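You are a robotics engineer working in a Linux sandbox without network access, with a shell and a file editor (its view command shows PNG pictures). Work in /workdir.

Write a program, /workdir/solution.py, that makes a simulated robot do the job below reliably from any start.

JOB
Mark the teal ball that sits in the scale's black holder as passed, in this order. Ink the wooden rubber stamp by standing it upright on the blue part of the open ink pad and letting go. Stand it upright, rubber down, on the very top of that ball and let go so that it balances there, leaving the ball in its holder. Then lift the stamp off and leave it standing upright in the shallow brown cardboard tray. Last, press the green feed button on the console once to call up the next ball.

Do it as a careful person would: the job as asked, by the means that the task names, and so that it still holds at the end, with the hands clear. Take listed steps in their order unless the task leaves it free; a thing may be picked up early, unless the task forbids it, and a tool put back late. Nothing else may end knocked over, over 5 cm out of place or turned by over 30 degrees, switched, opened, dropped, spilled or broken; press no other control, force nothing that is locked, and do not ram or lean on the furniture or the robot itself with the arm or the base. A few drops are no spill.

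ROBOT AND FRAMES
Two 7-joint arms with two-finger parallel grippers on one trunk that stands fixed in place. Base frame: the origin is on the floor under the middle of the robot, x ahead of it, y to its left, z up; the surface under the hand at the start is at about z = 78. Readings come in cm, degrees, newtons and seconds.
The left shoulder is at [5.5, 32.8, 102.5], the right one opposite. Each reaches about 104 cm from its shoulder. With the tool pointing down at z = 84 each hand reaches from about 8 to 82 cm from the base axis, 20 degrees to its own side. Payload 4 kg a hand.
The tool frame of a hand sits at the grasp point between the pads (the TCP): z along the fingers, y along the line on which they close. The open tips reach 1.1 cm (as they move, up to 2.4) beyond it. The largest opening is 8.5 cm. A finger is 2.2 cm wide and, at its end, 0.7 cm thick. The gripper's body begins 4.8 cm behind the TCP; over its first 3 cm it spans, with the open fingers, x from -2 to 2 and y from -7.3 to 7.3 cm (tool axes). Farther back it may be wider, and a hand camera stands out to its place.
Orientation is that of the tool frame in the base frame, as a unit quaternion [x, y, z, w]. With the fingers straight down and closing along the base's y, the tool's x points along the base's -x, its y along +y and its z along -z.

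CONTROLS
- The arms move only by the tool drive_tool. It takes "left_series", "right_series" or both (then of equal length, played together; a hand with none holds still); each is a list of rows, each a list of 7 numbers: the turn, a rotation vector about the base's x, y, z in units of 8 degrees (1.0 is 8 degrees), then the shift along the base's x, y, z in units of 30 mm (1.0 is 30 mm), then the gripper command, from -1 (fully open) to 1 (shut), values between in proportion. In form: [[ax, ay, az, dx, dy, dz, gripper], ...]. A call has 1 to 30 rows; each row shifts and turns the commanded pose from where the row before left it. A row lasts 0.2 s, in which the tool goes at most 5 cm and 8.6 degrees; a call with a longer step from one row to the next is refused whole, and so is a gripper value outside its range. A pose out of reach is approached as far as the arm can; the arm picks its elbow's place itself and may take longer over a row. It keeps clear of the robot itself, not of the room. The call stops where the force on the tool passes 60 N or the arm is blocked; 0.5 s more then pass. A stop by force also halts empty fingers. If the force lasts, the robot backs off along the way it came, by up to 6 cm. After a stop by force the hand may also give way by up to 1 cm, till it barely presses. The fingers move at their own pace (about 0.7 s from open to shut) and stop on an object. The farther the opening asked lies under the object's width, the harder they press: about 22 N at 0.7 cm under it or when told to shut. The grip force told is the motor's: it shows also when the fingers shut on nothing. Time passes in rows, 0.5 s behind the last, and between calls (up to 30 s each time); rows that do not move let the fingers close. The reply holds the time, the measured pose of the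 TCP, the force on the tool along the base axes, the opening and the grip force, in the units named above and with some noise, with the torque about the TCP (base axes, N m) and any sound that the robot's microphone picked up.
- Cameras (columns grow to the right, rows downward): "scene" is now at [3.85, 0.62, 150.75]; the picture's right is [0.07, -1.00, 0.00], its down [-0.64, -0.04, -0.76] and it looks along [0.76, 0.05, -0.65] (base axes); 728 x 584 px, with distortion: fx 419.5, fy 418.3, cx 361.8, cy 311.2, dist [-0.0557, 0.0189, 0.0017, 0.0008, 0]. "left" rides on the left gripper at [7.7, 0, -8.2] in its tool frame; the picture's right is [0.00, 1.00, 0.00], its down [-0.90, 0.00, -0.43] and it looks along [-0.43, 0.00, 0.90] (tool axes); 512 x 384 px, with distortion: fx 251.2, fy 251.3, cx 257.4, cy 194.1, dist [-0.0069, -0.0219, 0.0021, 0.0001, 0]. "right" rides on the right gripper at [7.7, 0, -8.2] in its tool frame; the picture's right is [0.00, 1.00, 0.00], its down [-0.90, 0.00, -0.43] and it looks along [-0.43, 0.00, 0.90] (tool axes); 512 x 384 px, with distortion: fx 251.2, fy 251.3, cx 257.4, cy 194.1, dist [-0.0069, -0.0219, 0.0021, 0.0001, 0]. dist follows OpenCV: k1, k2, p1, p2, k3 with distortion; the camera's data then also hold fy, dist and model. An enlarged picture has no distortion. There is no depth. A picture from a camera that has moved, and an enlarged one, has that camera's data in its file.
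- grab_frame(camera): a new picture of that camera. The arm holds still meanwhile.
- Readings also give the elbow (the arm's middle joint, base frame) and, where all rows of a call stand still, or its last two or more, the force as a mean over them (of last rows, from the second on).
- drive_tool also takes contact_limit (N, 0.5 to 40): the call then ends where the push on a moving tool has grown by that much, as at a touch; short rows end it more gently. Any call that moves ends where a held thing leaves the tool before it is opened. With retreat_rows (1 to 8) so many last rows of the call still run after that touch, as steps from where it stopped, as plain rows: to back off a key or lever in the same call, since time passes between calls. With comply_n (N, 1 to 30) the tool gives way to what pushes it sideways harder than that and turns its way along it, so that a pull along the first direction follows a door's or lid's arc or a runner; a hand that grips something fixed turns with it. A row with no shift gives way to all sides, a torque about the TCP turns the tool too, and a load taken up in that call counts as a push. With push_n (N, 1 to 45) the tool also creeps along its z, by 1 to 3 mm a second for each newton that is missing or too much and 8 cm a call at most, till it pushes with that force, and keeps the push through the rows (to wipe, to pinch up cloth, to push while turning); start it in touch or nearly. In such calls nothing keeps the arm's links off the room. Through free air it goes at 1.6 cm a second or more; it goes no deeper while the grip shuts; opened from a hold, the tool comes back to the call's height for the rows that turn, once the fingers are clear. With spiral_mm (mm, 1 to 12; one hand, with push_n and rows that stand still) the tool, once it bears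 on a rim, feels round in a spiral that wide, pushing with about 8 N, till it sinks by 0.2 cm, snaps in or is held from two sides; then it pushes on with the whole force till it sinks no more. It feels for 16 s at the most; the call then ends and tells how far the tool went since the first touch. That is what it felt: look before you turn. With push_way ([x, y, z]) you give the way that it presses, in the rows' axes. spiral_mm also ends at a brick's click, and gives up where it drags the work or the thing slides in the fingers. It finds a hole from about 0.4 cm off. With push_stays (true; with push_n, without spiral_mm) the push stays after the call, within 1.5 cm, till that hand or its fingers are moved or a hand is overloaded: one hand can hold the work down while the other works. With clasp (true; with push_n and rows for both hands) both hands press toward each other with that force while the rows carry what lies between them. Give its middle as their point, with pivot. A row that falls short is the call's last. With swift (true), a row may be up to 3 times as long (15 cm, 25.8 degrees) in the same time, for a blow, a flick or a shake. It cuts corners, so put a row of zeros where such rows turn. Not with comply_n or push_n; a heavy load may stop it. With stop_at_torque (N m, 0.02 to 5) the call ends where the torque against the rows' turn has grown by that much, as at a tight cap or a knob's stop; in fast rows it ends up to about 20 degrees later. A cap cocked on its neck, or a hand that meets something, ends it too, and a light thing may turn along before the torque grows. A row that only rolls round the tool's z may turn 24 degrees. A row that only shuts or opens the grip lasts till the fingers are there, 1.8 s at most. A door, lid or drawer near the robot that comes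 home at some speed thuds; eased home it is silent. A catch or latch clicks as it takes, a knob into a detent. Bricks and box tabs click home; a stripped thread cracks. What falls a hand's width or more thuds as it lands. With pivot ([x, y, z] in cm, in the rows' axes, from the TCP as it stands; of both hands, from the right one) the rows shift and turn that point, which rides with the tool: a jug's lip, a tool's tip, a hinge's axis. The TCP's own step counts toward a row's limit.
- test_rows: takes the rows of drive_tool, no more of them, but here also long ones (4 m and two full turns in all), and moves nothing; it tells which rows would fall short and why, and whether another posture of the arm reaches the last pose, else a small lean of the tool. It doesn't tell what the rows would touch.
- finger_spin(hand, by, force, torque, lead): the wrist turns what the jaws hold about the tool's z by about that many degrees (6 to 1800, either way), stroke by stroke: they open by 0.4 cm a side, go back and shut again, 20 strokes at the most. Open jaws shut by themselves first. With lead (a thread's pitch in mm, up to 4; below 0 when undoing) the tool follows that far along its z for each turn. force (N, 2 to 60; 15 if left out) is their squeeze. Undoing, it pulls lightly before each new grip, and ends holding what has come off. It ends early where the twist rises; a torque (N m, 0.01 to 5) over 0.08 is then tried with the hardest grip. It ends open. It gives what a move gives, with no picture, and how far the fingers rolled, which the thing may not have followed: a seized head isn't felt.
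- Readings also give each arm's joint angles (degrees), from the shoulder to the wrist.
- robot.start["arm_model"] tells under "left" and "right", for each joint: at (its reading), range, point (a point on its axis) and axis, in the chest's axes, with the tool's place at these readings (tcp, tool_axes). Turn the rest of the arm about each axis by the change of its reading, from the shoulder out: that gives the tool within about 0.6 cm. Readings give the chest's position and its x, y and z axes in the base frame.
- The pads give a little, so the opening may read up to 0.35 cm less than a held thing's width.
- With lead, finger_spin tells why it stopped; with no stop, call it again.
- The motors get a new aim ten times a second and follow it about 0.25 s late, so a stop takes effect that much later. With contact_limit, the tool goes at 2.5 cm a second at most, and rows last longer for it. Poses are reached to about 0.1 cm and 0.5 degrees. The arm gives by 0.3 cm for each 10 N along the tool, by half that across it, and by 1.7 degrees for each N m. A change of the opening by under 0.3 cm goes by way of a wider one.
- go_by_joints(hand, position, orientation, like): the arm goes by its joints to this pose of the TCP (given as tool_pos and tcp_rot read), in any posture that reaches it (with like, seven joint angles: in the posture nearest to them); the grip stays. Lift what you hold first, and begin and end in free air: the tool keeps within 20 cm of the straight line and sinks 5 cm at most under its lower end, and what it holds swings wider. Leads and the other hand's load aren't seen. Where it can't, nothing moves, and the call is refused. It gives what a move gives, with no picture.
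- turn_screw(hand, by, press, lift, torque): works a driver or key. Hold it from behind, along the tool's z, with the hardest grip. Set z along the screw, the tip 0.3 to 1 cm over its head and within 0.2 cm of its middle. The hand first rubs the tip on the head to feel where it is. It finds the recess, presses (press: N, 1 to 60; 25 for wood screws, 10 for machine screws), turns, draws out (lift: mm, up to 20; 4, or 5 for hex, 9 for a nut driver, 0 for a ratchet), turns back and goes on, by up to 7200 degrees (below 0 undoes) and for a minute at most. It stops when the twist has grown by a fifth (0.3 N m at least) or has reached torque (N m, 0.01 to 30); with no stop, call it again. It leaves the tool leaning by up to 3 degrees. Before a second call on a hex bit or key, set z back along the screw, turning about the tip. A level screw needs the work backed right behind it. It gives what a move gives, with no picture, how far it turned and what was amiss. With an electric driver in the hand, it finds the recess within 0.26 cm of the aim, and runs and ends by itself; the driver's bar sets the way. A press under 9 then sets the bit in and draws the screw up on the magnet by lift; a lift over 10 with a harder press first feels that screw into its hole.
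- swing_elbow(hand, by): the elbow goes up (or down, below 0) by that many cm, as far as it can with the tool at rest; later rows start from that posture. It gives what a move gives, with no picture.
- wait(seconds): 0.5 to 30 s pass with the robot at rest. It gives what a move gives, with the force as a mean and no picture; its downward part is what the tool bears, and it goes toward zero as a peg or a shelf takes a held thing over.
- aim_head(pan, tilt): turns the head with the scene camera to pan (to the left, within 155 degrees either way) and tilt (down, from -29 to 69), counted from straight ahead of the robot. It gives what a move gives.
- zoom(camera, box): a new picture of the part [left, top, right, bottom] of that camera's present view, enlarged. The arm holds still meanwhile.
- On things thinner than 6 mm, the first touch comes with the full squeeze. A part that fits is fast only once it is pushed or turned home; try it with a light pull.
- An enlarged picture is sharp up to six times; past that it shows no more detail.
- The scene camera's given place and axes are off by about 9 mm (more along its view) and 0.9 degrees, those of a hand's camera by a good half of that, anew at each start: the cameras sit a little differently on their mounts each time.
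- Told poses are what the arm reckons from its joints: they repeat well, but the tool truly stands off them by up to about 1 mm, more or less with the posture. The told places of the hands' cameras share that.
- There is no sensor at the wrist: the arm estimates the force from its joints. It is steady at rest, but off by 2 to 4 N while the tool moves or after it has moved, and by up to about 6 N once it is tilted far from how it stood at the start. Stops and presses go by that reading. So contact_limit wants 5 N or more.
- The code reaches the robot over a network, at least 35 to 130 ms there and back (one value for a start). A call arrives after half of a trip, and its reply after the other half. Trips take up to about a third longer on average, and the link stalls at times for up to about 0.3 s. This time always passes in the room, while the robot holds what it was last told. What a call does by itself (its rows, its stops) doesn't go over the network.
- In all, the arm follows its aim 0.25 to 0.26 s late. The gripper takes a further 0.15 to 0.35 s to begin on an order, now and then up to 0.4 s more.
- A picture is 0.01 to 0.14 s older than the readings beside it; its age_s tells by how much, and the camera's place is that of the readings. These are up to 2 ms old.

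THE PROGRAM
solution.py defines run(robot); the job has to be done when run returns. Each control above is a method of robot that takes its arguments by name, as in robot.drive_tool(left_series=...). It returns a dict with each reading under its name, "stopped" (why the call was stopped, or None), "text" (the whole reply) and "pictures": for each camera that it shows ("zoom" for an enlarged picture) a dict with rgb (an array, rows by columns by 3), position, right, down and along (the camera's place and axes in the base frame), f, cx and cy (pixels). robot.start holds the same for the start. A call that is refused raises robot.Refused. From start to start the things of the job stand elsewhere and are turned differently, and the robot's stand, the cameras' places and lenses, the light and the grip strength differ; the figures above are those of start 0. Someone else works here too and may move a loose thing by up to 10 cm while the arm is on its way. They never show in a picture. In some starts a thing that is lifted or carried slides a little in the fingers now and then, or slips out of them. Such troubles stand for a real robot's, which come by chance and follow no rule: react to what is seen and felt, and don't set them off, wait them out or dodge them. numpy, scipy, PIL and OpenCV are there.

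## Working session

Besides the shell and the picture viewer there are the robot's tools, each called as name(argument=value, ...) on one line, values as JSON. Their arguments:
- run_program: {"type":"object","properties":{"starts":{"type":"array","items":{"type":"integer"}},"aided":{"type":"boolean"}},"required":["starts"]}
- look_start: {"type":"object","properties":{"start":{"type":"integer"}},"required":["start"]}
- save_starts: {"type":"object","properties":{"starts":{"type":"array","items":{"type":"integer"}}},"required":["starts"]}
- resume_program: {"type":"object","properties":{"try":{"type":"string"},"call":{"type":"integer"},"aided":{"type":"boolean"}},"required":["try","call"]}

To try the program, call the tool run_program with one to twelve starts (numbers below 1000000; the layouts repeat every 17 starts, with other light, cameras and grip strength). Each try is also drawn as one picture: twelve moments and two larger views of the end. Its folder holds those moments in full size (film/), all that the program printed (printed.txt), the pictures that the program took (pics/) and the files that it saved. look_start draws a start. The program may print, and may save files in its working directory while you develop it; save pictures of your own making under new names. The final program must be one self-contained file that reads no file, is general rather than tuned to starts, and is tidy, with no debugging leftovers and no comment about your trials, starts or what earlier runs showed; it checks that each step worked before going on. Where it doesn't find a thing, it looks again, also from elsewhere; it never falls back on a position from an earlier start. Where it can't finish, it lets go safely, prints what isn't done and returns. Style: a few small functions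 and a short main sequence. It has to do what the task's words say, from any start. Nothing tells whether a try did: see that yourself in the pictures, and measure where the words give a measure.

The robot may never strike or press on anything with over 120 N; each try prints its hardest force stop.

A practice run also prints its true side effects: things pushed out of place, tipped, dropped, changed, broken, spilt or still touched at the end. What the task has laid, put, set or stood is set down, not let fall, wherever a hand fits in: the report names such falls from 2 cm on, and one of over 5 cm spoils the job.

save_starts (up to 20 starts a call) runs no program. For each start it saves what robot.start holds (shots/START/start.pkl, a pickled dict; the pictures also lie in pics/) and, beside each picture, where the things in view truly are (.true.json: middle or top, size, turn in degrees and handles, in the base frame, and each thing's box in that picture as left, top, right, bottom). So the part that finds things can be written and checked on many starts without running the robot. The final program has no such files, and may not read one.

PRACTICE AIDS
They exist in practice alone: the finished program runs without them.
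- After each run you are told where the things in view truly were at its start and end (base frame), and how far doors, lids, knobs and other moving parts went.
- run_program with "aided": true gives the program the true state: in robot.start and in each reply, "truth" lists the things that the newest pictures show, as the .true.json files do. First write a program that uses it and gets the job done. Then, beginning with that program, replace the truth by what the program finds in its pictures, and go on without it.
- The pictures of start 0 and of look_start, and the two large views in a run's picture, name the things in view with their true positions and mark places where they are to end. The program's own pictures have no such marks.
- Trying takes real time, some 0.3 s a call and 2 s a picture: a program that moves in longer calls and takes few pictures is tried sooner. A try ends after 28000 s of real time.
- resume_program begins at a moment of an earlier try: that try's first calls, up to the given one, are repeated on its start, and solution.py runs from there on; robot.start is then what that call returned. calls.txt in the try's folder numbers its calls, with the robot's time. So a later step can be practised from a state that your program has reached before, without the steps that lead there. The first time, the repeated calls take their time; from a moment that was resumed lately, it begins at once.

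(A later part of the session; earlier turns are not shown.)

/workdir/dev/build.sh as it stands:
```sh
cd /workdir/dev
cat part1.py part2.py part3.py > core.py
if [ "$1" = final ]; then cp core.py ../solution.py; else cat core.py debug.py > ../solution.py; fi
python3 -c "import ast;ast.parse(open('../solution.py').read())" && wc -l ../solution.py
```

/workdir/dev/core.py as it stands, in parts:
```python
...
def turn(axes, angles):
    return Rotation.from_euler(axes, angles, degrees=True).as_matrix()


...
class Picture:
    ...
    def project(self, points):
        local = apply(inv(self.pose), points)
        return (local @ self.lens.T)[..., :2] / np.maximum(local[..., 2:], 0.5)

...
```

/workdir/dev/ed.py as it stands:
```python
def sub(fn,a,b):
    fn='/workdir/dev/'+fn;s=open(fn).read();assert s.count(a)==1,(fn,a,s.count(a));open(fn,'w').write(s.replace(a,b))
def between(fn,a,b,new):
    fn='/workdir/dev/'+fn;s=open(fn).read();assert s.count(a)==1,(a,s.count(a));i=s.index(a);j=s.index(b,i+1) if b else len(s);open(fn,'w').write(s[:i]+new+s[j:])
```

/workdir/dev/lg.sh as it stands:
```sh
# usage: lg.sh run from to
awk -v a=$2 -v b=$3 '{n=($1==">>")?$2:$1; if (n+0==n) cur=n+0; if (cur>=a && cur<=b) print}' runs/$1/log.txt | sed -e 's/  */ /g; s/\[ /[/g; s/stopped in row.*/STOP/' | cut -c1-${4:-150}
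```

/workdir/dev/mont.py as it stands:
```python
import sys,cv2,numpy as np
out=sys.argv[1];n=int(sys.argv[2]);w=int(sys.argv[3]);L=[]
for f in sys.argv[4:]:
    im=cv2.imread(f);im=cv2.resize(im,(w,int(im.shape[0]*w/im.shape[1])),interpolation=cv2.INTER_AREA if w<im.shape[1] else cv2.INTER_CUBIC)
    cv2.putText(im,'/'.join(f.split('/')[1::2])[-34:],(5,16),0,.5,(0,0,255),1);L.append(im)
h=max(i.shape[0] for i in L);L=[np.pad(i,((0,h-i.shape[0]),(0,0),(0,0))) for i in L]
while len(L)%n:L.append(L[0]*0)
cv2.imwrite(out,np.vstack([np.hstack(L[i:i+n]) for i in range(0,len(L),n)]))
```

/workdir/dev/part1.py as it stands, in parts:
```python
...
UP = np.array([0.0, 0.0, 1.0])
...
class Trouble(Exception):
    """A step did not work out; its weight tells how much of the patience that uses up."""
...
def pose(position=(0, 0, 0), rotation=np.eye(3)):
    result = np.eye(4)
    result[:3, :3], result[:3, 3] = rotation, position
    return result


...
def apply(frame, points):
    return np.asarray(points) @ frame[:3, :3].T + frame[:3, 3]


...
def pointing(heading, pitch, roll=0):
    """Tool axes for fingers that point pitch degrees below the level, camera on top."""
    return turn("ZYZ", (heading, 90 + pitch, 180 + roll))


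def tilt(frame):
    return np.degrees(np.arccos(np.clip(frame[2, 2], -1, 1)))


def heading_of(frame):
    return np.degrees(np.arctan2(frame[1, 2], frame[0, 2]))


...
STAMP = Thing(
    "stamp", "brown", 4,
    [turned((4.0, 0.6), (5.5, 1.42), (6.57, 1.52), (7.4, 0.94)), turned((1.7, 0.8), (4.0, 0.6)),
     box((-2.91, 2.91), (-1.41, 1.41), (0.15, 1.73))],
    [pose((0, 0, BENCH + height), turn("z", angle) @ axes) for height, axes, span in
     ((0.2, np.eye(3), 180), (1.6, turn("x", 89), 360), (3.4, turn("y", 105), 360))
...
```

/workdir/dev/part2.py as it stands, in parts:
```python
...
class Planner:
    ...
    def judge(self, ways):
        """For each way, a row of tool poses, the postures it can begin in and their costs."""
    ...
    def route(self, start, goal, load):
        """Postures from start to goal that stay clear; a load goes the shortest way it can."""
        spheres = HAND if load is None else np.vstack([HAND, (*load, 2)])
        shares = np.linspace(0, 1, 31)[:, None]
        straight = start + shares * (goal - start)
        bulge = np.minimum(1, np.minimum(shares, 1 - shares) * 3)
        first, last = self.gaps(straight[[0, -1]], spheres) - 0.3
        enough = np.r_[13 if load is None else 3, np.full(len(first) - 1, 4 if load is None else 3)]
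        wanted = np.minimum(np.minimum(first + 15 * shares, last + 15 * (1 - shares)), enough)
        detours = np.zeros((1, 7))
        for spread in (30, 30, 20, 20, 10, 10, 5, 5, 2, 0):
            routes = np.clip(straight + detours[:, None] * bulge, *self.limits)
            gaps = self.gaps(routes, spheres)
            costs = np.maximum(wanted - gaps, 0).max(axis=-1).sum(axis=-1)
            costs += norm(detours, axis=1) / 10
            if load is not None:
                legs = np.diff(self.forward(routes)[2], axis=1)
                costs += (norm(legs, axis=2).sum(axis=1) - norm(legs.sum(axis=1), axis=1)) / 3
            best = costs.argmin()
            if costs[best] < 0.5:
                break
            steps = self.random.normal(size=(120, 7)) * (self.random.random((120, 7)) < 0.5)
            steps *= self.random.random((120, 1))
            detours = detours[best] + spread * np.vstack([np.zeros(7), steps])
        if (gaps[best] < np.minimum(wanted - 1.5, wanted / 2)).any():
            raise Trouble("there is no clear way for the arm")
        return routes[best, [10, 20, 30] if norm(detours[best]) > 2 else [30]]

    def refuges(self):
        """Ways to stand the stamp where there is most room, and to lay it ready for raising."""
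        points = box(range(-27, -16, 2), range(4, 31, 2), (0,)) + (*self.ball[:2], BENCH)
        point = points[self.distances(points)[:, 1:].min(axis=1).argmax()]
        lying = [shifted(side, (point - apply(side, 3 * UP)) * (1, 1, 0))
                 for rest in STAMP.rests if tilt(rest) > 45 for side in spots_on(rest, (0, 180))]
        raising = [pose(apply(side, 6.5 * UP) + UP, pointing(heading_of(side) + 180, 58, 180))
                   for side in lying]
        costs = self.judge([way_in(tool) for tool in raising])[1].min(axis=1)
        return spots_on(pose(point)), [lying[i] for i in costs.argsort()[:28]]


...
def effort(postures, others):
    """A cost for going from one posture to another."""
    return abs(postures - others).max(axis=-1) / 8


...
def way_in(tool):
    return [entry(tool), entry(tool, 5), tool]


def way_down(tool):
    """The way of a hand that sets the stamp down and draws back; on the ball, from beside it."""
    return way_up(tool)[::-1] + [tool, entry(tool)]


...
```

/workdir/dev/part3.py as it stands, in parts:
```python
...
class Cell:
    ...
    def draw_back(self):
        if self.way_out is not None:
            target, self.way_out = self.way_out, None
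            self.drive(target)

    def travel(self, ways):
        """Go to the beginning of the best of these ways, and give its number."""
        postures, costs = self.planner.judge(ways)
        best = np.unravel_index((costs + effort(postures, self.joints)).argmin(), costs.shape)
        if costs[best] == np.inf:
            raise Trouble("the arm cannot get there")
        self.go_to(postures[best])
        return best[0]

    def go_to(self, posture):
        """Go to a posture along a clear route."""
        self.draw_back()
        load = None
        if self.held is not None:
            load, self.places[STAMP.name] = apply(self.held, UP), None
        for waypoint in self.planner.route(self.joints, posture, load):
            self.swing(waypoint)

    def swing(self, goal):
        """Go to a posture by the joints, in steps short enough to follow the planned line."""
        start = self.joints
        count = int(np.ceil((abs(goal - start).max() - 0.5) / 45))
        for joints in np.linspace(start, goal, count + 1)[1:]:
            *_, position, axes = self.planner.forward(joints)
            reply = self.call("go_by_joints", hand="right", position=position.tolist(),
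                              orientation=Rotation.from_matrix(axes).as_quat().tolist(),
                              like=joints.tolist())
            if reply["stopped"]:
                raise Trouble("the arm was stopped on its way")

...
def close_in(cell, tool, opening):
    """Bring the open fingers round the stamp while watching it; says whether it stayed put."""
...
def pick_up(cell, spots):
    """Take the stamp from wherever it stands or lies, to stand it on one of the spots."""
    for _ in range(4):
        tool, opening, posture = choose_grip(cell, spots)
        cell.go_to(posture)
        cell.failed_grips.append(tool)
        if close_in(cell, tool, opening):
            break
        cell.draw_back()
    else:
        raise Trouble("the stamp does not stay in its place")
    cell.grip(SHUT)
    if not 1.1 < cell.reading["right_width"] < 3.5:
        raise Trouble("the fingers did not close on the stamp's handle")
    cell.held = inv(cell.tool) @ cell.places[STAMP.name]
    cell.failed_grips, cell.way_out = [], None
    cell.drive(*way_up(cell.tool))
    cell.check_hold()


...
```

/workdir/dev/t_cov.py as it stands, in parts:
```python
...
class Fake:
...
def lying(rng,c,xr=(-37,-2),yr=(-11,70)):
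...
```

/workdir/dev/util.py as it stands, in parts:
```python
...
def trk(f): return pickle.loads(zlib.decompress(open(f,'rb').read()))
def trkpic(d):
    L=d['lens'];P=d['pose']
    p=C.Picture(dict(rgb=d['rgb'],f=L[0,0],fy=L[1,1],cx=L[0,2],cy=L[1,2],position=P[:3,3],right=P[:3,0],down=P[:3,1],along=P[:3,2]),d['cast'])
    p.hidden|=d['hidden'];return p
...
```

```bash
cd /workdir/dev; cat > /tmp/e6.py <<'EOF'
import sys; sys.path.insert(0,'/workdir/dev')
from ed import *
between('part3.py','    def travel','    def swing','''    def travel(self, ways):
        """Go to the beginning of the best of these ways, and give its number."""
        postures, costs = self.planner.judge(ways)
        costs += effort(postures, self.joints)
        for best in zip(*np.unravel_index(costs.argsort(axis=None)[:8], costs.shape)):
            if costs[best] < np.inf and self.go_to(postures[best]):
                return best[0]
        raise Trouble("the arm cannot get there")

    def go_to(self, posture):
        """Go to a posture along a clear route; says whether there is one."""
        self.draw_back()
        load = None
        if self.held is not None:
            load, self.places[STAMP.name] = apply(self.held, UP), None
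        route = self.planner.route(self.joints, posture, load)
        for waypoint in route:
            self.swing(waypoint)
        return len(route) > 0

''')
sub('part3.py','''        cell.go_to(posture)
        cell.failed_grips.append(tool)
        if close_in(cell, tool, opening):''','''        cell.failed_grips.append(tool)
        if cell.go_to(posture) and close_in(cell, tool, opening):''')
sub('part3.py','raise Trouble("the stamp does not stay in its place")','raise Trouble("the fingers did not get round the stamp")')
sub('part2.py','''            raise Trouble("there is no clear way for the arm")
''','''            return []
''')
sub('part2.py','"""Postures from start to goal that stay clear; a load goes the shortest way it can."""','"""Postures from start to goal that stay clear, if any; a load goes the shortest way."""')
EOF
python3 /tmp/e6.py; sh build.sh; cat > /tmp/t.py <<'EOF'
import sys; sys.path.insert(0,'/workdir/dev')
from t_cov import *
c=Fake(8);st,ly=c.planner.refuges();print(st[0][:3,3]-c.ball, c.places['ink pad'][:3,3]-c.ball,c.places['tray'][:3,3]-c.ball,c.ball)
R=[pose(apply(side, 6.5 * UP) + UP, pointing(heading_of(side) + 180, 58, 180)) for side in ly]
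K=c.planner.judge([way_in(t) for t in R])[1].min(axis=1)
print([(round(heading_of(f)),round(tilt(f)),k.round()) for f,k in zip(ly,K)])
for p in (20,27,35,45):
    print(p,c.planner.judge([way_down(s@pose(6.3*UP,pointing(0,p))) for s in st])[1].min(axis=1).round())
EOF
python3 /tmp/t.py
```

```text
1149 ../solution.py
[-17.  20. -35.] [-26.   14.9 -33.6] [-22.8  37.7 -34.6] [ 74.8 -16.9 113. ]
[(-120, 89, np.float64(51.0)), (-120, 89, np.float64(51.0)), (-120, 105, np.float64(51.0)), (-120, 105, np.float64(51.0)), (-105, 105, np.float64(61.0)), (-105, 105, np.float64(61.0)), (-105, 89, np.float64(61.0)), (-105, 89, np.float64(61.0)), (-135, 89, np.float64(69.0)), (-135, 89, np.float64(69.0)), (-135, 105, np.float64(69.0)), (-135, 105, np.float64(69.0)), (-165, 89, np.float64(116.0)), (-165, 89, np.float64(116.0)), (-165, 105, np.float64(117.0)), (-165, 105, np.float64(117.0)), (30, 89, np.float64(inf)), (30, 89, np.float64(inf)), (45, 89, np.float64(inf)), (45, 89, np.float64(inf)), (60, 89, np.float64(inf)), (60, 89, np.float64(inf)), (75, 89, np.float64(inf)), (75, 89, np.float64(inf)), (-90, 89, np.float64(inf)), (-90, 89, np.float64(inf)), (-75, 89, np.float64(inf)), (-75, 89, np.float64(inf))]
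20 [34. 42. 54. 65. inf inf inf inf inf inf inf inf inf inf inf inf inf inf inf inf inf 39. 39. 34.]
27 [29. 31. 38. 45. inf inf inf inf inf inf inf inf inf inf inf inf inf inf inf inf inf 31. 31. 31.]
35 [26. 26. 31. 24. 83. inf inf inf inf inf inf inf inf inf inf inf inf inf inf inf 86. 27. 28. 28.]
45 [26. 43. inf 27. 21. 42. inf inf inf inf inf inf inf inf inf inf inf inf inf inf 38. 24. 25. 25.]
```

```bash
cd /workdir/dev; python3 - <<'EOF'
import sys; sys.path.insert(0,'/workdir/dev')
from ed import *
sub('part2.py','[lying[i] for i in costs.argsort()[:28]]','[lying[i] for i in np.flatnonzero(costs <= costs.min() + 60)]')
EOF
sh build.sh
```

```text
1149 ../solution.py
```

run_program(starts=[17,19,21,22], aided=true)

```text
start 17: the program ran to its end; ended at 163 s after 105 calls; force stops 0; side effects: none; picture: runs/013_start17/film.png
truly, at the start (base frame, cm): rubber stamp middle [50.4, -8.3, 81.7], turned 115.0 degrees; ink pad top [57.1, 4.2, 79.4], turned 13.0 degrees; soccer ball middle [79.8, -16.9, 113.0], turned -90.0 degrees; box lid top [52.9, 34.0, 78.4], turned -90.0 degrees; feed button middle [75.8, 18.5, 83.9], slid to -0.0 (shut 0.0, open 0.4); index card middle [53.0, -48.0, 78.1], turned -87.0 degrees; box lid middle [52.9, 34.0, 80.0], turned -90.0 degrees; index card middle [53.0, -65.0, 78.1], turned -92.0 degrees; lid middle [76.0, -80.0, 99.0], turned -90.0 degrees
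truly, at the end (base frame, cm): rubber stamp middle [52.5, 34.2, 82.1], turned -89.0 degrees; ink pad top [57.1, 4.2, 79.4], turned 13.0 degrees; soccer ball middle [79.8, -16.9, 113.0], turned -90.0 degrees; box lid top [52.9, 34.0, 78.4], turned -90.0 degrees; feed button middle [75.8, 18.5, 83.9], slid to -0.0 (shut 0.0, open 0.4); reset button middle [75.8, 13.8, 83.9], slid to -0.0 (shut 0.0, open 0.4); tare button middle [75.8, 9.1, 83.9], slid to -0.0 (shut 0.0, open 0.4); main switch middle [76.6, 25.5, 84.5], turned to 90.0 degrees (shut 0.0, open 90.0); calibrate button middle [75.8, 4.4, 83.9], slid to -0.0 (shut 0.0, open 0.4); emergency stop middle [82.9, 0.5, 85.9], slid to 0.0 (shut 0.0, open 0.8); air valve lever middle [79.1, 37.0, 84.0], turned to 90.0 degrees (shut 0.0, open 90.0); ink pad middle [56.3, 7.7, 78.8], turned 13.0 degrees; box lid middle [52.9, 34.0, 80.0], turned -90.0 degrees; ball stand middle [100.0, 22.0, 79.4], turned -90.0 degrees; scale ball holder middle [79.9, -16.9, 100.5], slid to 0.06 (shut -0.1, open 0.4); test weight middle [86.9, 45.5, 80.9], turned -90.0 degrees
truly, parts that move: feed button slides from 0 (shut) to 4 (open) mm: -0 at the start, -0 to 4 on the way, -0 at the end; scale ball holder slides from -1 (shut) to 4 (open) mm: 0.6 at the start, 0.6 to 0.7 on the way, 0.6 at the end; calibrate button slides from 0 (shut) to 4 (open) mm: -0 at the start, -0 to -0 on the way, -0 at the end; emergency stop slides from 0 (shut) to 8 (open) mm: 0 at the start, 0 to 0 on the way, 0 at the end; tare button slides from 0 (shut) to 4 (open) mm: -0 at the start, -0 to -0 on the way, -0 at the end; reset button slides from 0 (shut) to 4 (open) mm: -0 at the start, -0 to -0 on the way, -0 at the end; main switch turns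 from 0 (shut) to 90 (open) degrees: 90 at the start, 90 to 90 on the way, 90 at the end; air valve lever turns from 0 (shut) to 90 (open) degrees: 90 at the start, 90 to 90 on the way, 90 at the end

cpu 12

start 19: the program crashed; ended at 215 s after 116 calls; force stops 0; side effects: stamp tipped; picture: runs/013_start19/film.png
truly, at the start (base frame, cm): rubber stamp middle [36.8, -11.0, 81.7], turned 110.0 degrees; ink pad top [42.7, 4.9, 79.4], turned 68.0 degrees; soccer ball middle [69.8, -21.9, 113.0], turned -90.0 degrees; box lid top [46.4, 30.8, 78.4], turned 90.0 degrees; feed button middle [65.8, 13.5, 83.9], slid to -0.0 (shut 0.0, open 0.4); scale ball holder middle [69.9, -21.9, 100.5], slid to 0.06 (shut -0.1, open 0.4); box lid middle [46.4, 30.8, 80.0], turned 90.0 degrees; calibrate button middle [65.8, -0.6, 83.9], slid to -0.0 (shut 0.0, open 0.4); emergency stop middle [72.9, -4.5, 85.9], slid to 0.0 (shut 0.0, open 0.8); main switch middle [66.6, 20.5, 84.5], turned to 90.0 degrees (shut 0.0, open 90.0); air valve lever middle [69.1, 32.0, 84.0], turned to 90.0 degrees (shut 0.0, open 90.0); tare button middle [65.8, 4.1, 83.9], slid to -0.0 (shut 0.0, open 0.4); ink pad middle [39.3, 6.2, 78.8], turned 68.0 degrees
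truly, at the end (base frame, cm): rubber stamp middle [56.3, 16.8, 81.4], turned -172.0 degrees; ink pad top [42.7, 4.8, 79.4], turned 68.0 degrees; soccer ball middle [69.8, -21.9, 113.0], turned -90.0 degrees; box lid top [46.3, 31.0, 78.4], turned 90.0 degrees; feed button middle [65.8, 13.5, 83.9], slid to -0.0 (shut 0.0, open 0.4); ink pad middle [39.3, 6.2, 78.8], turned 68.0 degrees; reset button middle [65.8, 8.8, 83.9], slid to -0.0 (shut 0.0, open 0.4); main switch middle [66.6, 20.5, 84.5], turned to 90.0 degrees (shut 0.0, open 90.0); tare button middle [65.8, 4.1, 83.9], slid to -0.0 (shut 0.0, open 0.4); box lid middle [46.3, 31.0, 80.0], turned 90.0 degrees; calibrate button middle [65.8, -0.6, 83.9], slid to -0.0 (shut 0.0, open 0.4); air valve lever middle [69.1, 32.0, 84.0], turned to 90.0 degrees (shut 0.0, open 90.0); emergency stop middle [72.9, -4.5, 85.9], slid to 0.0 (shut 0.0, open 0.8); scale ball holder middle [69.9, -21.9, 100.5], slid to 0.06 (shut -0.1, open 0.4)
truly, parts that move: feed button slides from 0 (shut) to 4 (open) mm: -0 at the start, -0 to -0 on the way, -0 at the end; scale ball holder slides from -1 (shut) to 4 (open) mm: 0.6 at the start, 0.6 to 0.6 on the way, 0.6 at the end; calibrate button slides from 0 (shut) to 4 (open) mm: -0 at the start, -0 to -0 on the way, -0 at the end; emergency stop slides from 0 (shut) to 8 (open) mm: 0 at the start, 0 to 0 on the way, 0 at the end; main switch turns from 0 (shut) to 90 (open) degrees: 90 at the start, 90 to 90 on the way, 90 at the end; air valve lever turns from 0 (shut) to 90 (open) degrees: 90 at the start, 90 to 90 on the way, 90 at the end; tare button slides from 0 (shut) to 4 (open) mm: -0 at the start, -0 to -0 on the way, -0 at the end; reset button slides from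 0 (shut) to 4 (open) mm: -0 at the start, -0 to -0 on the way, -0 at the end
t("  >>", _S["n"], f.__name__); return f(cell, *a, **k)
                                               ~^^^^^^^^^^^^^^^
  File "solution.py", line 1018, in ink_stamp
    stand_on(cell, PAD, (0, 12, -12, 180, 192, 168), PAD_REACH)
    ~~~~~~~~^^^^^^^^^^^^^^^^^^^^^^^^^^^^^^^^^^^^^^^^^^^^^^^^^^^
  File "solution.py", line 955, in stand_on
    pick_up(cell, spots_on(cell.place_of(thing), angles))
    ~~~~~~~^^^^^^^^^^^^^^^^^^^^^^^^^^^^^^^^^^^^^^^^^^^^^^
  File "solution.py", line 1136, in g
    print("  >>", _S["n"], f.__name__); return f(cell, *a, **k)
                                               ~^^^^^^^^^^^^^^^
  File "solution.py", line 903, in pick_up
    tool, opening, posture = choose_grip(cell, spots)
                             ~~~~~~~~~~~^^^^^^^^^^^^^
  File "solution.py", line 1131, in choose_grip
    t0 = _time.process_time(); tool, opening, posture = _choose(cell, spots); z = tool[:3, 2]
                                                        ~~~~~~~^^^^^^^^^^^^^
  File "solution.py", line 868, in choose_grip
    stamp, planner = cell.place_of(STAMP), cell.planner
                     ~~~~~~~~~~~~~^^^^^^^
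  File "solution.py", line 811, in place_of
    self.find(thing.name, lambda view: detect(view, thing, self.ball), 2 * thing.size + 2)
    ~~~~~~~~~^^^^^^^^^^^^^^^^^^^^^^^^^^^^^^^^^^^^^^^^^^^^^^^^^^^^^^^^^^^^^^^^^^^^^^^^^^^^^
  File "solution.py", line 797, in find
    if self.note(name, detector(self.look(hint[:3, 3], radius))) is not None:
                       ~~~~~~~~^^^^^^^^^^^^^^^^^^^^^^^^^^^^^^^^
  File "solution.py", line 811, in <lambda>
    self.find(thing.name, lambda view: detect(view, thing, self.ball), 2 * thing.size + 2)
                                       ~~~~~~^^^^^^^^^^^^^^^^^^^^^^^^
  File "solution.py", line 373, in detect
    return seek(picture, thing, guesses, grid(width / 2), in_view=1) if guesses else None
           ~~~~^^^^^^^^^^^^^^^^^^^^^^^^^^^^^^^^^^^^^^^^^^^^^^^^^^^^^
  File "solution.py", line 1103, in seek
    f = _seek(picture, thing, guesses, shifts, axes, in_view, least)
  File "solution.py", line 355, in seek
    fits = [fit(picture, thing, guess, axes) for score, guess in tries[:6] if score > 0.1]
            ~~~^^^^^^^^^^^^^^^^^^^^^^^^^^^^^
  File "solution.py", line 318, in fit
    profiles = cv2.remap(layers, across.astype(np.float32), None, cv2.INTER_LINEAR)
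cv2.error: OpenCV(4.12.0) /io/opencv/modules/imgproc/src/imgwarp.cpp:1703: error: (-215:Assertion failed) !_map1.empty() in function 'remap'

start 21: the program ran to its end; ended at 204 s after 135 calls; force stops 0; side effects: none; picture: runs/013_start21/film.png
truly, at the start (base frame, cm): rubber stamp middle [40.0, -19.0, 81.7], turned -9.0 degrees; ink pad top [59.7, -1.3, 79.4], turned 22.0 degrees; soccer ball middle [74.8, -21.9, 113.0], turned -90.0 degrees; box lid top [46.1, 29.0, 78.4], turned -90.0 degrees; feed button middle [70.8, 13.5, 83.9], slid to -0.0 (shut 0.0, open 0.4); scale ball holder middle [74.9, -21.9, 100.5], slid to 0.06 (shut -0.1, open 0.4); box lid middle [46.1, 29.0, 80.0], turned -90.0 degrees; ink pad middle [58.3, 2.1, 78.8], turned 22.0 degrees; calibrate button middle [70.8, -0.6, 83.9], slid to -0.0 (shut 0.0, open 0.4); emergency stop middle [77.9, -4.5, 85.9], slid to 0.0 (shut 0.0, open 0.8)
truly, at the end (base frame, cm): rubber stamp middle [46.0, 29.2, 82.1], turned 76.0 degrees; ink pad top [59.7, -1.2, 79.4], turned 22.0 degrees; soccer ball middle [74.8, -21.9, 113.0], turned -90.0 degrees; box lid top [46.1, 29.0, 78.4], turned -90.0 degrees; feed button middle [70.8, 13.5, 83.9], slid to -0.0 (shut 0.0, open 0.4); reset button middle [70.8, 8.8, 83.9], slid to -0.0 (shut 0.0, open 0.4); main switch middle [71.6, 20.5, 84.5], turned to 90.0 degrees (shut 0.0, open 90.0); tare button middle [70.8, 4.1, 83.9], slid to -0.0 (shut 0.0, open 0.4); calibrate button middle [70.8, -0.6, 83.9], slid to -0.0 (shut 0.0, open 0.4); emergency stop middle [77.9, -4.5, 85.9], slid to 0.0 (shut 0.0, open 0.8); ink pad middle [58.4, 2.2, 78.8], turned 22.0 degrees; air valve lever middle [74.1, 32.0, 84.0],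 turned to 90.0 degrees (shut 0.0, open 90.0); ball stand middle [95.0, 17.0, 79.4], turned -90.0 degrees; box lid middle [46.1, 29.0, 80.0], turned -90.0 degrees; scale ball holder middle [74.9, -21.9, 100.5], slid to 0.06 (shut -0.1, open 0.4); test weight middle [80.1, 40.5, 80.9], turned -90.0 degrees
truly, parts that move: feed button slides from 0 (shut) to 4 (open) mm: -0 at the start, -0 to 4 on the way, -0 at the end; scale ball holder slides from -1 (shut) to 4 (open) mm: 0.6 at the start, 0.6 to 0.7 on the way, 0.6 at the end; calibrate button slides from 0 (shut) to 4 (open) mm: -0 at the start, -0 to -0 on the way, -0 at the end; emergency stop slides from 0 (shut) to 8 (open) mm: 0 at the start, 0 to 0 on the way, 0 at the end; tare button slides from 0 (shut) to 4 (open) mm: -0 at the start, -0 to -0 on the way, -0 at the end; reset button slides from 0 (shut) to 4 (open) mm: -0 at the start, -0 to -0 on the way, -0 at the end; main switch turns from 0 (shut) to 90 (open) degrees: 90 at the start, 90 to 90 on the way, 90 at the end; air valve lever turns from 0 (shut) to 90 (open) degrees: 90 at the start, 90 to 90 on the way, 90 at the end
mark_ball: the stamp slipped out of the fingers
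cpu 16

start 22: the program ran to its end; ended at 162 s after 100 calls; force stops 0; side effects: none; picture: runs/013_start22/film.png
truly, at the start (base frame, cm): rubber stamp middle [44.1, -14.8, 81.7], turned 93.0 degrees; ink pad top [49.8, 4.9, 79.4], turned -92.0 degrees; soccer ball middle [74.8, -21.9, 113.0], turned -90.0 degrees; box lid top [48.1, 26.3, 78.4], turned 172.0 degrees; feed button middle [70.8, 13.5, 83.9], slid to -0.0 (shut 0.0, open 0.4); scale ball holder middle [74.9, -21.9, 100.5], slid to 0.06 (shut -0.1, open 0.4); box lid middle [48.1, 26.3, 80.0], turned 172.0 degrees; calibrate button middle [70.8, -0.6, 83.9], slid to -0.0 (shut 0.0, open 0.4); emergency stop middle [77.9, -4.5, 85.9], slid to 0.0 (shut 0.0, open 0.8); ink pad middle [53.4, 4.8, 78.8], turned -92.0 degrees
truly, at the end (base frame, cm): rubber stamp middle [48.1, 26.2, 82.1], turned 157.0 degrees; ink pad top [49.8, 4.8, 79.4], turned -92.0 degrees; soccer ball middle [74.8, -21.9, 113.0], turned -90.0 degrees; box lid top [48.1, 26.3, 78.4], turned 172.0 degrees; feed button middle [70.8, 13.5, 83.9], slid to -0.0 (shut 0.0, open 0.4); reset button middle [70.8, 8.8, 83.9], slid to -0.0 (shut 0.0, open 0.4); tare button middle [70.8, 4.1, 83.9], slid to -0.0 (shut 0.0, open 0.4); main switch middle [71.6, 20.5, 84.5], turned to 90.0 degrees (shut 0.0, open 90.0); calibrate button middle [70.8, -0.6, 83.9], slid to -0.0 (shut 0.0, open 0.4); emergency stop middle [77.9, -4.5, 85.9], slid to 0.0 (shut 0.0, open 0.8); air valve lever middle [74.1, 32.0, 84.0], turned to 90.0 degrees (shut 0.0, open 90.0); ink pad middle [53.4, 4.7, 78.8], turned -92.0 degrees; box lid middle [48.1, 26.3, 80.0], turned 172.0 degrees; ball stand middle [95.0, 17.0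, 79.4], turned -90.0 degrees; scale ball holder middle [74.9, -21.9, 100.5], slid to 0.06 (shut -0.1, open 0.4); test weight middle [86.0, 37.5, 80.9], turned -90.0 degrees
truly, parts that move: feed button slides from 0 (shut) to 4 (open) mm: -0 at the start, -0 to 4 on the way, -0 at the end; scale ball holder slides from -1 (shut) to 4 (open) mm: 0.6 at the start, 0.6 to 0.7 on the way, 0.6 at the end; calibrate button slides from 0 (shut) to 4 (open) mm: -0 at the start, -0 to -0 on the way, -0 at the end; emergency stop slides from 0 (shut) to 8 (open) mm: 0 at the start, 0 to 0 on the way, 0 at the end; tare button slides from 0 (shut) to 4 (open) mm: -0 at the start, -0 to -0 on the way, -0 at the end; reset button slides from 0 (shut) to 4 (open) mm: -0 at the start, -0 to -0 on the way, -0 at the end; main switch turns from 0 (shut) to 90 (open) degrees: 90 at the start, 90 to 90 on the way, 90 at the end; air valve lever turns from 0 (shut) to 90 (open) degrees: 90 at the start, 90 to 90 on the way, 90 at the end

cpu 11
```

```bash
cd /workdir; sh dev/lg.sh 013_start19 28 120 135 | cut -c1-135 | grep -v "^[0-9]* go_by.*w 5" | head -110
```

```text
 29 detect ink pad OK 0.92 at [42.79 4.67 79.28] d tilt 0.1 err [0.09 -0.23] yaw 68/68.0 cpu 0.5
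 >> 29 pick_up
 30 detect stamp OK 0.89 at [36.82 -11.25 77.89] d tilt 1.1 err [0.09 -0.22 -0.11] yaw 109/110.0 tilt 0 cpu 2.7
 34 detect stamp OK 0.94 at [36.91 -11.06 77.72] d tilt 0.4 err [0.08 -0.07 -0.28] yaw 109/110.0 tilt 0 cpu 0.4
 34 grip heading 138 pitch 75 x_z 0.26 in stamp [0. -0. 5.7] 5.4 cpu 4.4
 38 track stamp OK 0.92 at [36.96 -11.07 78. ] d [0.1 0.01 -0. ] tilt 0.5 err [0.13 -0.07 -0. ] yaw 110/110.0 tilt 0 cpu 0.1
39 drive 68.2 [37.35 -11.36 87.6 ] [45 28 30 110 -31 57 142] gap 9.8@5 F [0.0, -1.9, 0.2] w 5.43 15 
 40 track stamp OK 0.96 at [36.98 -11.11 77.9 ] d [0.02 -0.04 -0.1 ] tilt 0.1 err [0.18 -0.11 -0.1 ] yaw 110/110.0 tilt 0 cpu 0.1
41 drive 70.4 [36.92 -11.12 83.74] [44 32 28 113 -36 52 147] gap 6.0@0 F [0.2, -0.8, 0.1] w 5.43 15 
42 drive 72.0 [36.91 -11.1 83.73] [44 32 28 113 -36 52 147] gap 5.9@0 F [0.8, 0.0, 0.1] w 2.91 
43 drive 72.9 [36.98 -11.11 88.23] [45 27 29 110 -31 58 142] gap 9.6@5 F [-0.6, 0.0, -1.3] w 2.91 
 44 held stamp OK 0.94 at [37.05 -11.15 82.29] d [0.02 -0.03 -0.21] tilt 0.6 err [0.18 -0.18 -0.21] yaw 110/110.0 tilt 0 cpu 0.1
 >> 44 carry
45 go_by 76.0 [42.68 4.88 89.72] [57 36 31 91 -38 59 99] gap 7.3@5 F [0.5, -2.7, -1.2] w 2.91 like 0 
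 46 track ink pad OK 0.93 at [42.8 4.69 79.3 ] d [0.01 0.02 0.02] tilt 0.0 err [0.1 -0.21] yaw 68/68.0 cpu 0.1
 >> 46 set_down
 47 held stamp OK 0.92 at [42.78 4.74 83.84] d [0.03 -0.02 0.05] tilt 0.7 err [0.17 -0.22 -0.16] yaw 80/80.0 tilt 1 cpu 0.1
48 drive 78.4 [42.79 4.74 85.78] [55 39 28 94 -40 54 102] gap 6.7@2 F [-0.4, -0.5, 0.6] w 2.91 10 
49 drive 81.1 [42.79 4.76 85.14] [55 40 28 94 -41 53 103] gap 6.1@2 F [-1.0, -1.0, 1.4] w 2.91 5 STOP
50 drive 82.4 [42.79 4.76 85.14] [55 40 28 94 -41 53 103] gap 6.0@2 F [-0.5, -1.1, 0.7] w 5.49 
51 drive 84.0 [43.17 3.5 94.99] [56 32 32 88 -34 66 96] gap 6.5@5 F [-0.4, 0.0, -1.4] w 5.49 
52 wait 86.0 [43.2 3.52 94.99] [56 32 31 88 -34 66 96] gap 6.5@5 F [-0.6, -0.3, -2.3] w 5.49 
 53 track stamp OK 0.93 at [42.87 4.83 79.34] d [-0.02 0.16 0.08] tilt 0.5 err [0.14 -0.07 -0.06] yaw 80/80.0 tilt 0 cpu 0.1
 54 track ink pad OK 0.85 at [42.77 4.76 79.27] d [-0.03 0.07 -0.03] tilt 0.0 err [0.07 -0.14] yaw 68/68.0 cpu 0.1
 >> 54 free_hand
 >> 54 mark_ball
 >> 54 pick_up
 54 grip heading -10 pitch 27 x_z 0.89 in stamp [0. 0. 5.7] 5.4 cpu 1.0
 59 track stamp OK 0.94 at [42.94 4.8 79.18] d [0.08 -0.03 -0.17] tilt 0.4 err [0.22 -0.09 -0.22] yaw 80/80.0 tilt 0 cpu 0.1
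60 drive 101.3 [40.86 5.16 88.44] [63 51 -25 108 -92 -83 24] gap 6.9@4 F [-2.3, -1.4, 2.4] w 5.43 15 
 61 track stamp OK 0.96 at [42.87 4.79 79.22] d [-0.04 -0.02 -0.05] tilt 0.2 err [0.16 -0.11 -0.18] yaw 80/80.0 tilt 0 cpu 0.1
62 drive 103.6 [42.81 4.8 84.98] [62 55 -23 109 -88 -81 21] gap 5.2@2 F [-1.9, -0.6, 4.7] w 5.43 15 
63 drive 105.1 [42.8 4.81 85.02] [62 55 -23 109 -88 -81 21] gap 5.2@2 F [-1.0, -0.6, 3.8] w 2.91 
64 drive 106.0 [42.81 4.78 89.48] [60 49 -25 109 -91 -82 26] gap 8.4@4 F [-1.2, -0.8, -0.3] w 2.91 
 65 held stamp OK 0.99 at [42.96 4.8 82.4 ] d [0.11 0.02 -1.33] tilt 5.5 err [0.61 -0.17 -1.52] yaw 80/80.0 tilt 0 cpu 0.1
 >> 65 carry
66 go_by 109.6 [54.89 1.48 109.66] [56 36 -13 86 -101 -83 62] gap 7.2@5 F [-0.7, -1.5, -0.2] w 0.0 like 0 thud
mark_ball: the stamp slipped out of the fingers
 >> 66 free_hand
67 drive 111.2 [54.89 1.5 109.63] [56 36 -13 86 -101 -83 62] gap 7.2@5 F [-0.1, -2.1, 0.5] w 1.99 
68 drive 112.7 [54.89 1.5 109.63] [56 36 -13 86 -101 -83 62] gap 7.2@5 F [0.7, -2.1, 1.0] w 5.4 
 >> 68 ink_stamp
 >> 68 pick_up
 70 detect stamp OK 0.70 at [42.95 20.09 82.74] d tilt 117.3 err [-10.1 3.79 -0.35] yaw 165/-172.0 tilt 142 cpu 2.5
 73 detect stamp OK 0.58 at [60.36 20.58 78.42] d tilt 92.0 err [2.22 0.57 -3.11] yaw 139/-172.0 tilt 142 cpu 1.8
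 73 grip heading 60 pitch 43 x_z 0.73 in stamp [-1.11 -0.2 7.43] 4.8 cpu 4.9
 76 track stamp LOST 0.33 at [59.37 20.55 80.66] d [0.88 0.6 -0.63] tilt 98.7 err [1.41 0.49 -1.3 ] yaw 114/-172.0 tilt 142 cpu 0.1
 77 detect stamp OK 0.76 at [57.19 38.12 81.54] d tilt 104.2 err [1.57 24.84 -0.77] yaw -93/-172.0 tilt 142 cpu 3.4
 80 detect stamp LOST 0.50 at [57.73 34.62 81.76] d tilt 104.9 err [1.47 21.39 -0.6 ] yaw -92/-172.0 tilt 142 cpu 1.5
 81 detect stamp OK 0.60 at [57.43 21.99 81.12] d tilt 103.5 err [-0.72 2.1 -1.14] yaw 83/-172.0 tilt 142 cpu 3.2
 83 detect stamp LOST 0.31 at [45.52 19.41 81.49] d tilt 103.6 err [-7.18 2.62 -0.78] yaw 166/-172.0 tilt 142 cpu 1.4
 86 detect stamp OK 0.58 at [57.37 21.97 78.96] d tilt 87.7 err [0.83 1.48 -2.3 ] yaw -4/-172.0 tilt 142 cpu 1.7
 88 detect stamp LOST 0.51 at [58.89 29.87 81.52] d tilt 105.3 err [3.16 16.59 -0.86] yaw -71/-172.0 tilt 142 cpu 1.2
 89 detect stamp OK 0.59 at [57.41 21.99 81.13] d tilt 103.2 err [-0.73 2.1 -1.11] yaw 84/-172.0 tilt 142 cpu 3.0
 91 detect stamp LOST 0.38 at [55. 14.89 78.04] d tilt 4.0 err [-1.06 -1.82 0.34] yaw 71/-172.0 tilt 142 cpu 1.7
 93 detect stamp LOST 0.48 at [51.57 18.23 80.61] d tilt 102.6 err [-1.61 -0.39 -1.59] yaw 140/-172.0 tilt 142 cpu 2.9
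 94 detect stamp OK 0.57 at [57.46 21.98 80.89] d tilt 107.4 err [-0.45 2.04 -1.62] yaw 66/-172.0 tilt 142 cpu 2.9
 96 detect stamp OK 0.57 at [56.92 15.9 77.23] d tilt 6.8 err [0.18 -0.95 -0.49] yaw 9/-172.0 tilt 142 cpu 1.3
 96 grip heading 75 pitch 74 x_z 0.25 in stamp [0. -0. 5.7] 5.4 cpu 25.5
 100 track stamp LOST 0.19 at [58.38 15.48 77.82] d [1.59 -0.5 -0.38] tilt 9.0 err [1.51 -1.28 0.08] yaw 9/-172.0 tilt 142 cpu 0.1
 101 detect stamp LOST 0.48 at [42.91 19.55 81.2 ] d tilt 102.8 err [-17. 2.7 -1.02] yaw -20/-172.0 tilt 142 cpu 1.7
 102 detect stamp OK 0.59 at [57.46 21.98 81.15] d tilt 103.3 err [-0.7 2.09 -1.1 ] yaw 85/-172.0 tilt 142 cpu 3.1
 104 detect stamp OK 0.66 at [57.77 28.08 81.66] d tilt 107.5 err [1.42 14.81 -0.86] yaw -88/-172.0 tilt 142 cpu 1.6
ink_stamp: the stamp lies where the hand cannot take it
 >> 104 free_hand
 >> 104 ink_stamp
 >> 104 pick_up
 105 detect stamp OK 0.64 at [55.5 21.17 79.49] d tilt 93.7 err [-0.13 0.74 -2.14] yaw 11/-172.0 tilt 142 cpu 3.6
 107 detect stamp LOST 0.40 at [57.61 27.08 81.28] d tilt 104.8 err [1.47 13.85 -1.07] yaw -88/-172.0 tilt 142 cpu 1.4
 108 detect stamp OK 0.60 at [57.45 22.03 81.07] d tilt 103.1 err [-0.68 2.13 -1.16] yaw 83/-172.0 tilt 142 cpu 3.3
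 110 detect stamp LOST 0.36 at [57.8 27.91 81.3 ] d tilt 102.9 err [1.46 14.71 -0.93] yaw -83/-172.0 tilt 142 cpu 1.6
 114 detect stamp OK 0.59 at [57.28 21.67 79.18] d tilt 87.3 err [0.7 1.18 -2.05] yaw -4/-172.0 tilt 142 cpu 1.6
```

```bash
cd /workdir; r=runs/013_start19; python3 dev/mont.py dev/a.png 3 512 $r/dbg_065.jpg $r/dbg_070.jpg $r/dbg_073.jpg $r/dbg_076.jpg $r/dbg_096.jpg $r/dbg_081.jpg; grep -h "held stamp" runs/013*/log.txt | sed -e 's/  */ /g; s/\[ /[/g' | cut -c1-140
```

```text
 39 held stamp OK 0.94 at [50.29 -8.3 82.6 ] d [0.02 -0.03 -0.08] tilt 0.9 err [-0.16 0.13 0.1 ] yaw 114/115.0 tilt 0 cpu 0.1
 42 held stamp OK 0.90 at [56.92 3.98 83.8 ] d [-0.15 -0.02 0. ] tilt 0.3 err [-0.26 -0.2 0. ] yaw -180/-179.0 tilt 1 cpu 0.1
 59 held stamp OK 0.98 at [56.92 3.87 83.85] d [-0.07 0.01 0.05] tilt 0.7 err [-0.14 -0.05 -0.05] yaw -180/-179.0 tilt 1 cpu 0.1
 63 held stamp OK 0.93 at [79.58 -16.92 125.59] d [-0.09 -0.01 0.07] tilt 0.3 err [-0.23 -0.11 -0.01] yaw -150/-149.0 tilt 1 cpu 0.1
 77 held stamp OK 0.89 at [70.53 -5.07 125.02] d [-0.08 -0.02 -0.42] tilt 2.1 err [-0.17 -0.2 -0.38] yaw -150/-149.0 tilt 0 cpu 0.1
 82 held stamp OK 0.86 at [52.88 33.59 81.57] d [0.03 -0.05 -1.27] tilt 4.1 err [0.33 -0.09 -1.64] yaw -90/-90.0 tilt 2 cpu 0.1
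 44 held stamp OK 0.94 at [37.05 -11.15 82.29] d [0.02 -0.03 -0.21] tilt 0.6 err [0.18 -0.18 -0.21] yaw 110/110.0 tilt 0 cpu 0.1
 47 held stamp OK 0.92 at [42.78 4.74 83.84] d [0.03 -0.02 0.05] tilt 0.7 err [0.17 -0.22 -0.16] yaw 80/80.0 tilt 1 cpu 0.1
 65 held stamp OK 0.99 at [42.96 4.8 82.4 ] d [0.11 0.02 -1.33] tilt 5.5 err [0.61 -0.17 -1.52] yaw 80/80.0 tilt 0 cpu 0.1
 39 held stamp OK 0.88 at [39.96 -19.15 82.04] d [-0.08 -0.16 -0.52] tilt 2.3 err [0.09 -0.08 0.03] yaw -10/-10.0 tilt 3 cpu 0.1
 42 held stamp OK 0.90 at [59.72 -1.37 83.57] d [-0.04 0. -0.23] tilt 1.1 err [0.1 0.09 -0.23] yaw 22/22.0 tilt 1 cpu 0.1
 57 held stamp OK 0.91 at [59.98 -1.52 83.76] d [0.02 0.01 -0.05] tilt 0.8 err [0.22 0. -0.24] yaw 21/22.0 tilt 0 cpu 0.1
 72 held stamp LOST 0.73 at [60.65 -0.51 83.77] d [-0.08 0.16 -0.06] tilt 3.9 err [0.1 -0.12 -0.24] yaw 21/20.0 tilt 1 cpu 0.1
 72 held stamp OK 0.92 at [60.7 -0.63 83.81] d [-0.03 0.04 -0.02] tilt 1.0 err [0.02 0.03 -0.19] yaw 21/20.0 tilt 1 cpu 0.2
 75 held stamp OK 0.86 at [59.84 -1.22 82.2 ] d [0.04 0.09 -1.53] tilt 1.3 err [0.06 0.17 -1.7 ] yaw 22/21.0 tilt 0 cpu 0.1
 91 held stamp OK 0.94 at [59.93 -1.4 83.6 ] d [0.09 0.09 -0.13] tilt 1.6 err [0.33 -0.08 -0.4 ] yaw 21/21.0 tilt 1 cpu 0.1
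 95 held stamp OK 0.92 at [74.8 -21.96 125.68] d [-0.05 -0.11 0.15] tilt 1.7 err [0.25 -0.07 -0.22] yaw 14/16.0 tilt 2 cpu 0.1
 109 held stamp LOST 0.69 at [66.38 -10.1 123.97] d [0.52 -0.33 -1.45] tilt 3.2 err [1.09 -0.43 -1.94] yaw 16/16.0 tilt 4 cpu 0.1
 109 held stamp OK 0.92 at [65.75 -10. 126.21] d [-0.12 -0.23 0.79] tilt 5.9 err [0.07 0.04 0.29] yaw 16/16.0 tilt 4 cpu 0.2
 114 held stamp OK 0.83 at [45.98 29.15 82.62] d [-0.1 0.12 -0.17] tilt 2.5 err [0.22 0.07 -0.38] yaw 75/75.0 tilt 2 cpu 0.1
 39 held stamp OK 0.97 at [44.06 -14.92 81.98] d [-0.01 -0.14 -0.57] tilt 2.9 err [-0.14 0.04 -0.52] yaw 92/93.0 tilt 0 cpu 0.1
 42 held stamp OK 0.96 at [49.7 4.87 83.44] d [-0.05 -0.02 -0.35] tilt 2.4 err [-0.19 0.09 -0.86] yaw 100/100.0 tilt 3 cpu 0.1
 57 held stamp OK 0.99 at [49.95 4.92 83.16] d [0.03 -0.1 -0.66] tilt 3.9 err [0.39 -0.02 -0.75] yaw 100/100.0 tilt 0 cpu 0.1
 61 held stamp OK 0.93 at [74.89 -21.94 125.07] d [0.06 -0.07 -0.56] tilt 2.6 err [0.66 -0.26 -1.24] yaw 90/90.0 tilt 4 cpu 0.1
 75 held stamp OK 0.94 at [65.51 -9.77 125.2 ] d [0.07 -0. -0.31] tilt 1.7 err [0.21 -0.11 -0.2 ] yaw 90/90.0 tilt 3 cpu 0.1
 79 held stamp OK 0.91 at [48.11 26.38 82.54] d [0.05 0.07 -0.34] tilt 0.8 err [0.16 0.2 -0.57] yaw 157/157.0 tilt 2 cpu 0.1
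```

View /workdir/dev/a.png

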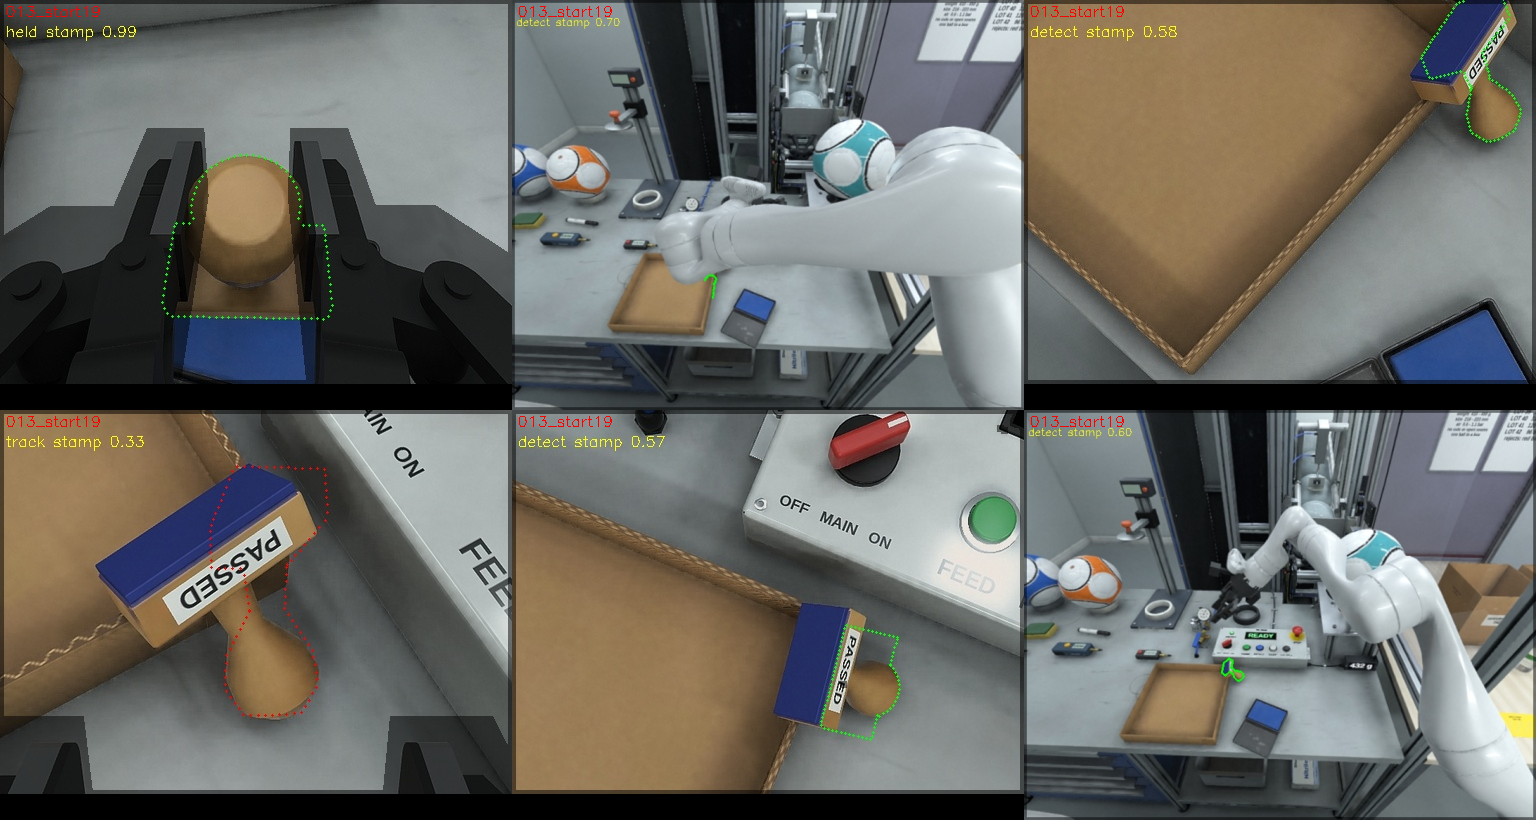

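```bash
cd /workdir/dev; cat > t_held.py <<'EOF'
from util import *
from core import *
def tpose(d):
    t=d['truth']['rubber stamp'];R=turn('z',t['yaw']);return pose(np.array(t['centre'])-3.7*UP,R)
fs=[f for f in sorted(sum([glob.glob(f'/workdir/runs/{a}/trk_*held*') for a in sys.argv[1:]],[]))]
ims=[]
for f in fs:
    d=trk(f)
    if d['truth']['rubber stamp']['tilt']>1:continue
    p=trkpic(d);im=p.rgb[:,:,::-1].copy();T=tpose(d)
    for part in STAMP.parts:
        h=cv2.convexHull(p.project(apply(T,part)).astype(np.float32)).round().astype(np.int32);cv2.polylines(im,[h],True,(0,255,0),1)
    cv2.putText(im,f[14:],(3,14),0,.45,(0,255,255));ims.append(im[:,80:432])
ims=ims[:12]
cv2.imwrite('a.png',np.vstack([np.hstack([cv2.resize(i,(352,384)) for i in ims[k:k+4]]) for k in range(0,len(ims)//4*4,4)]))
EOF
python3 t_held.py '013*'
```

```text
(no output)
```

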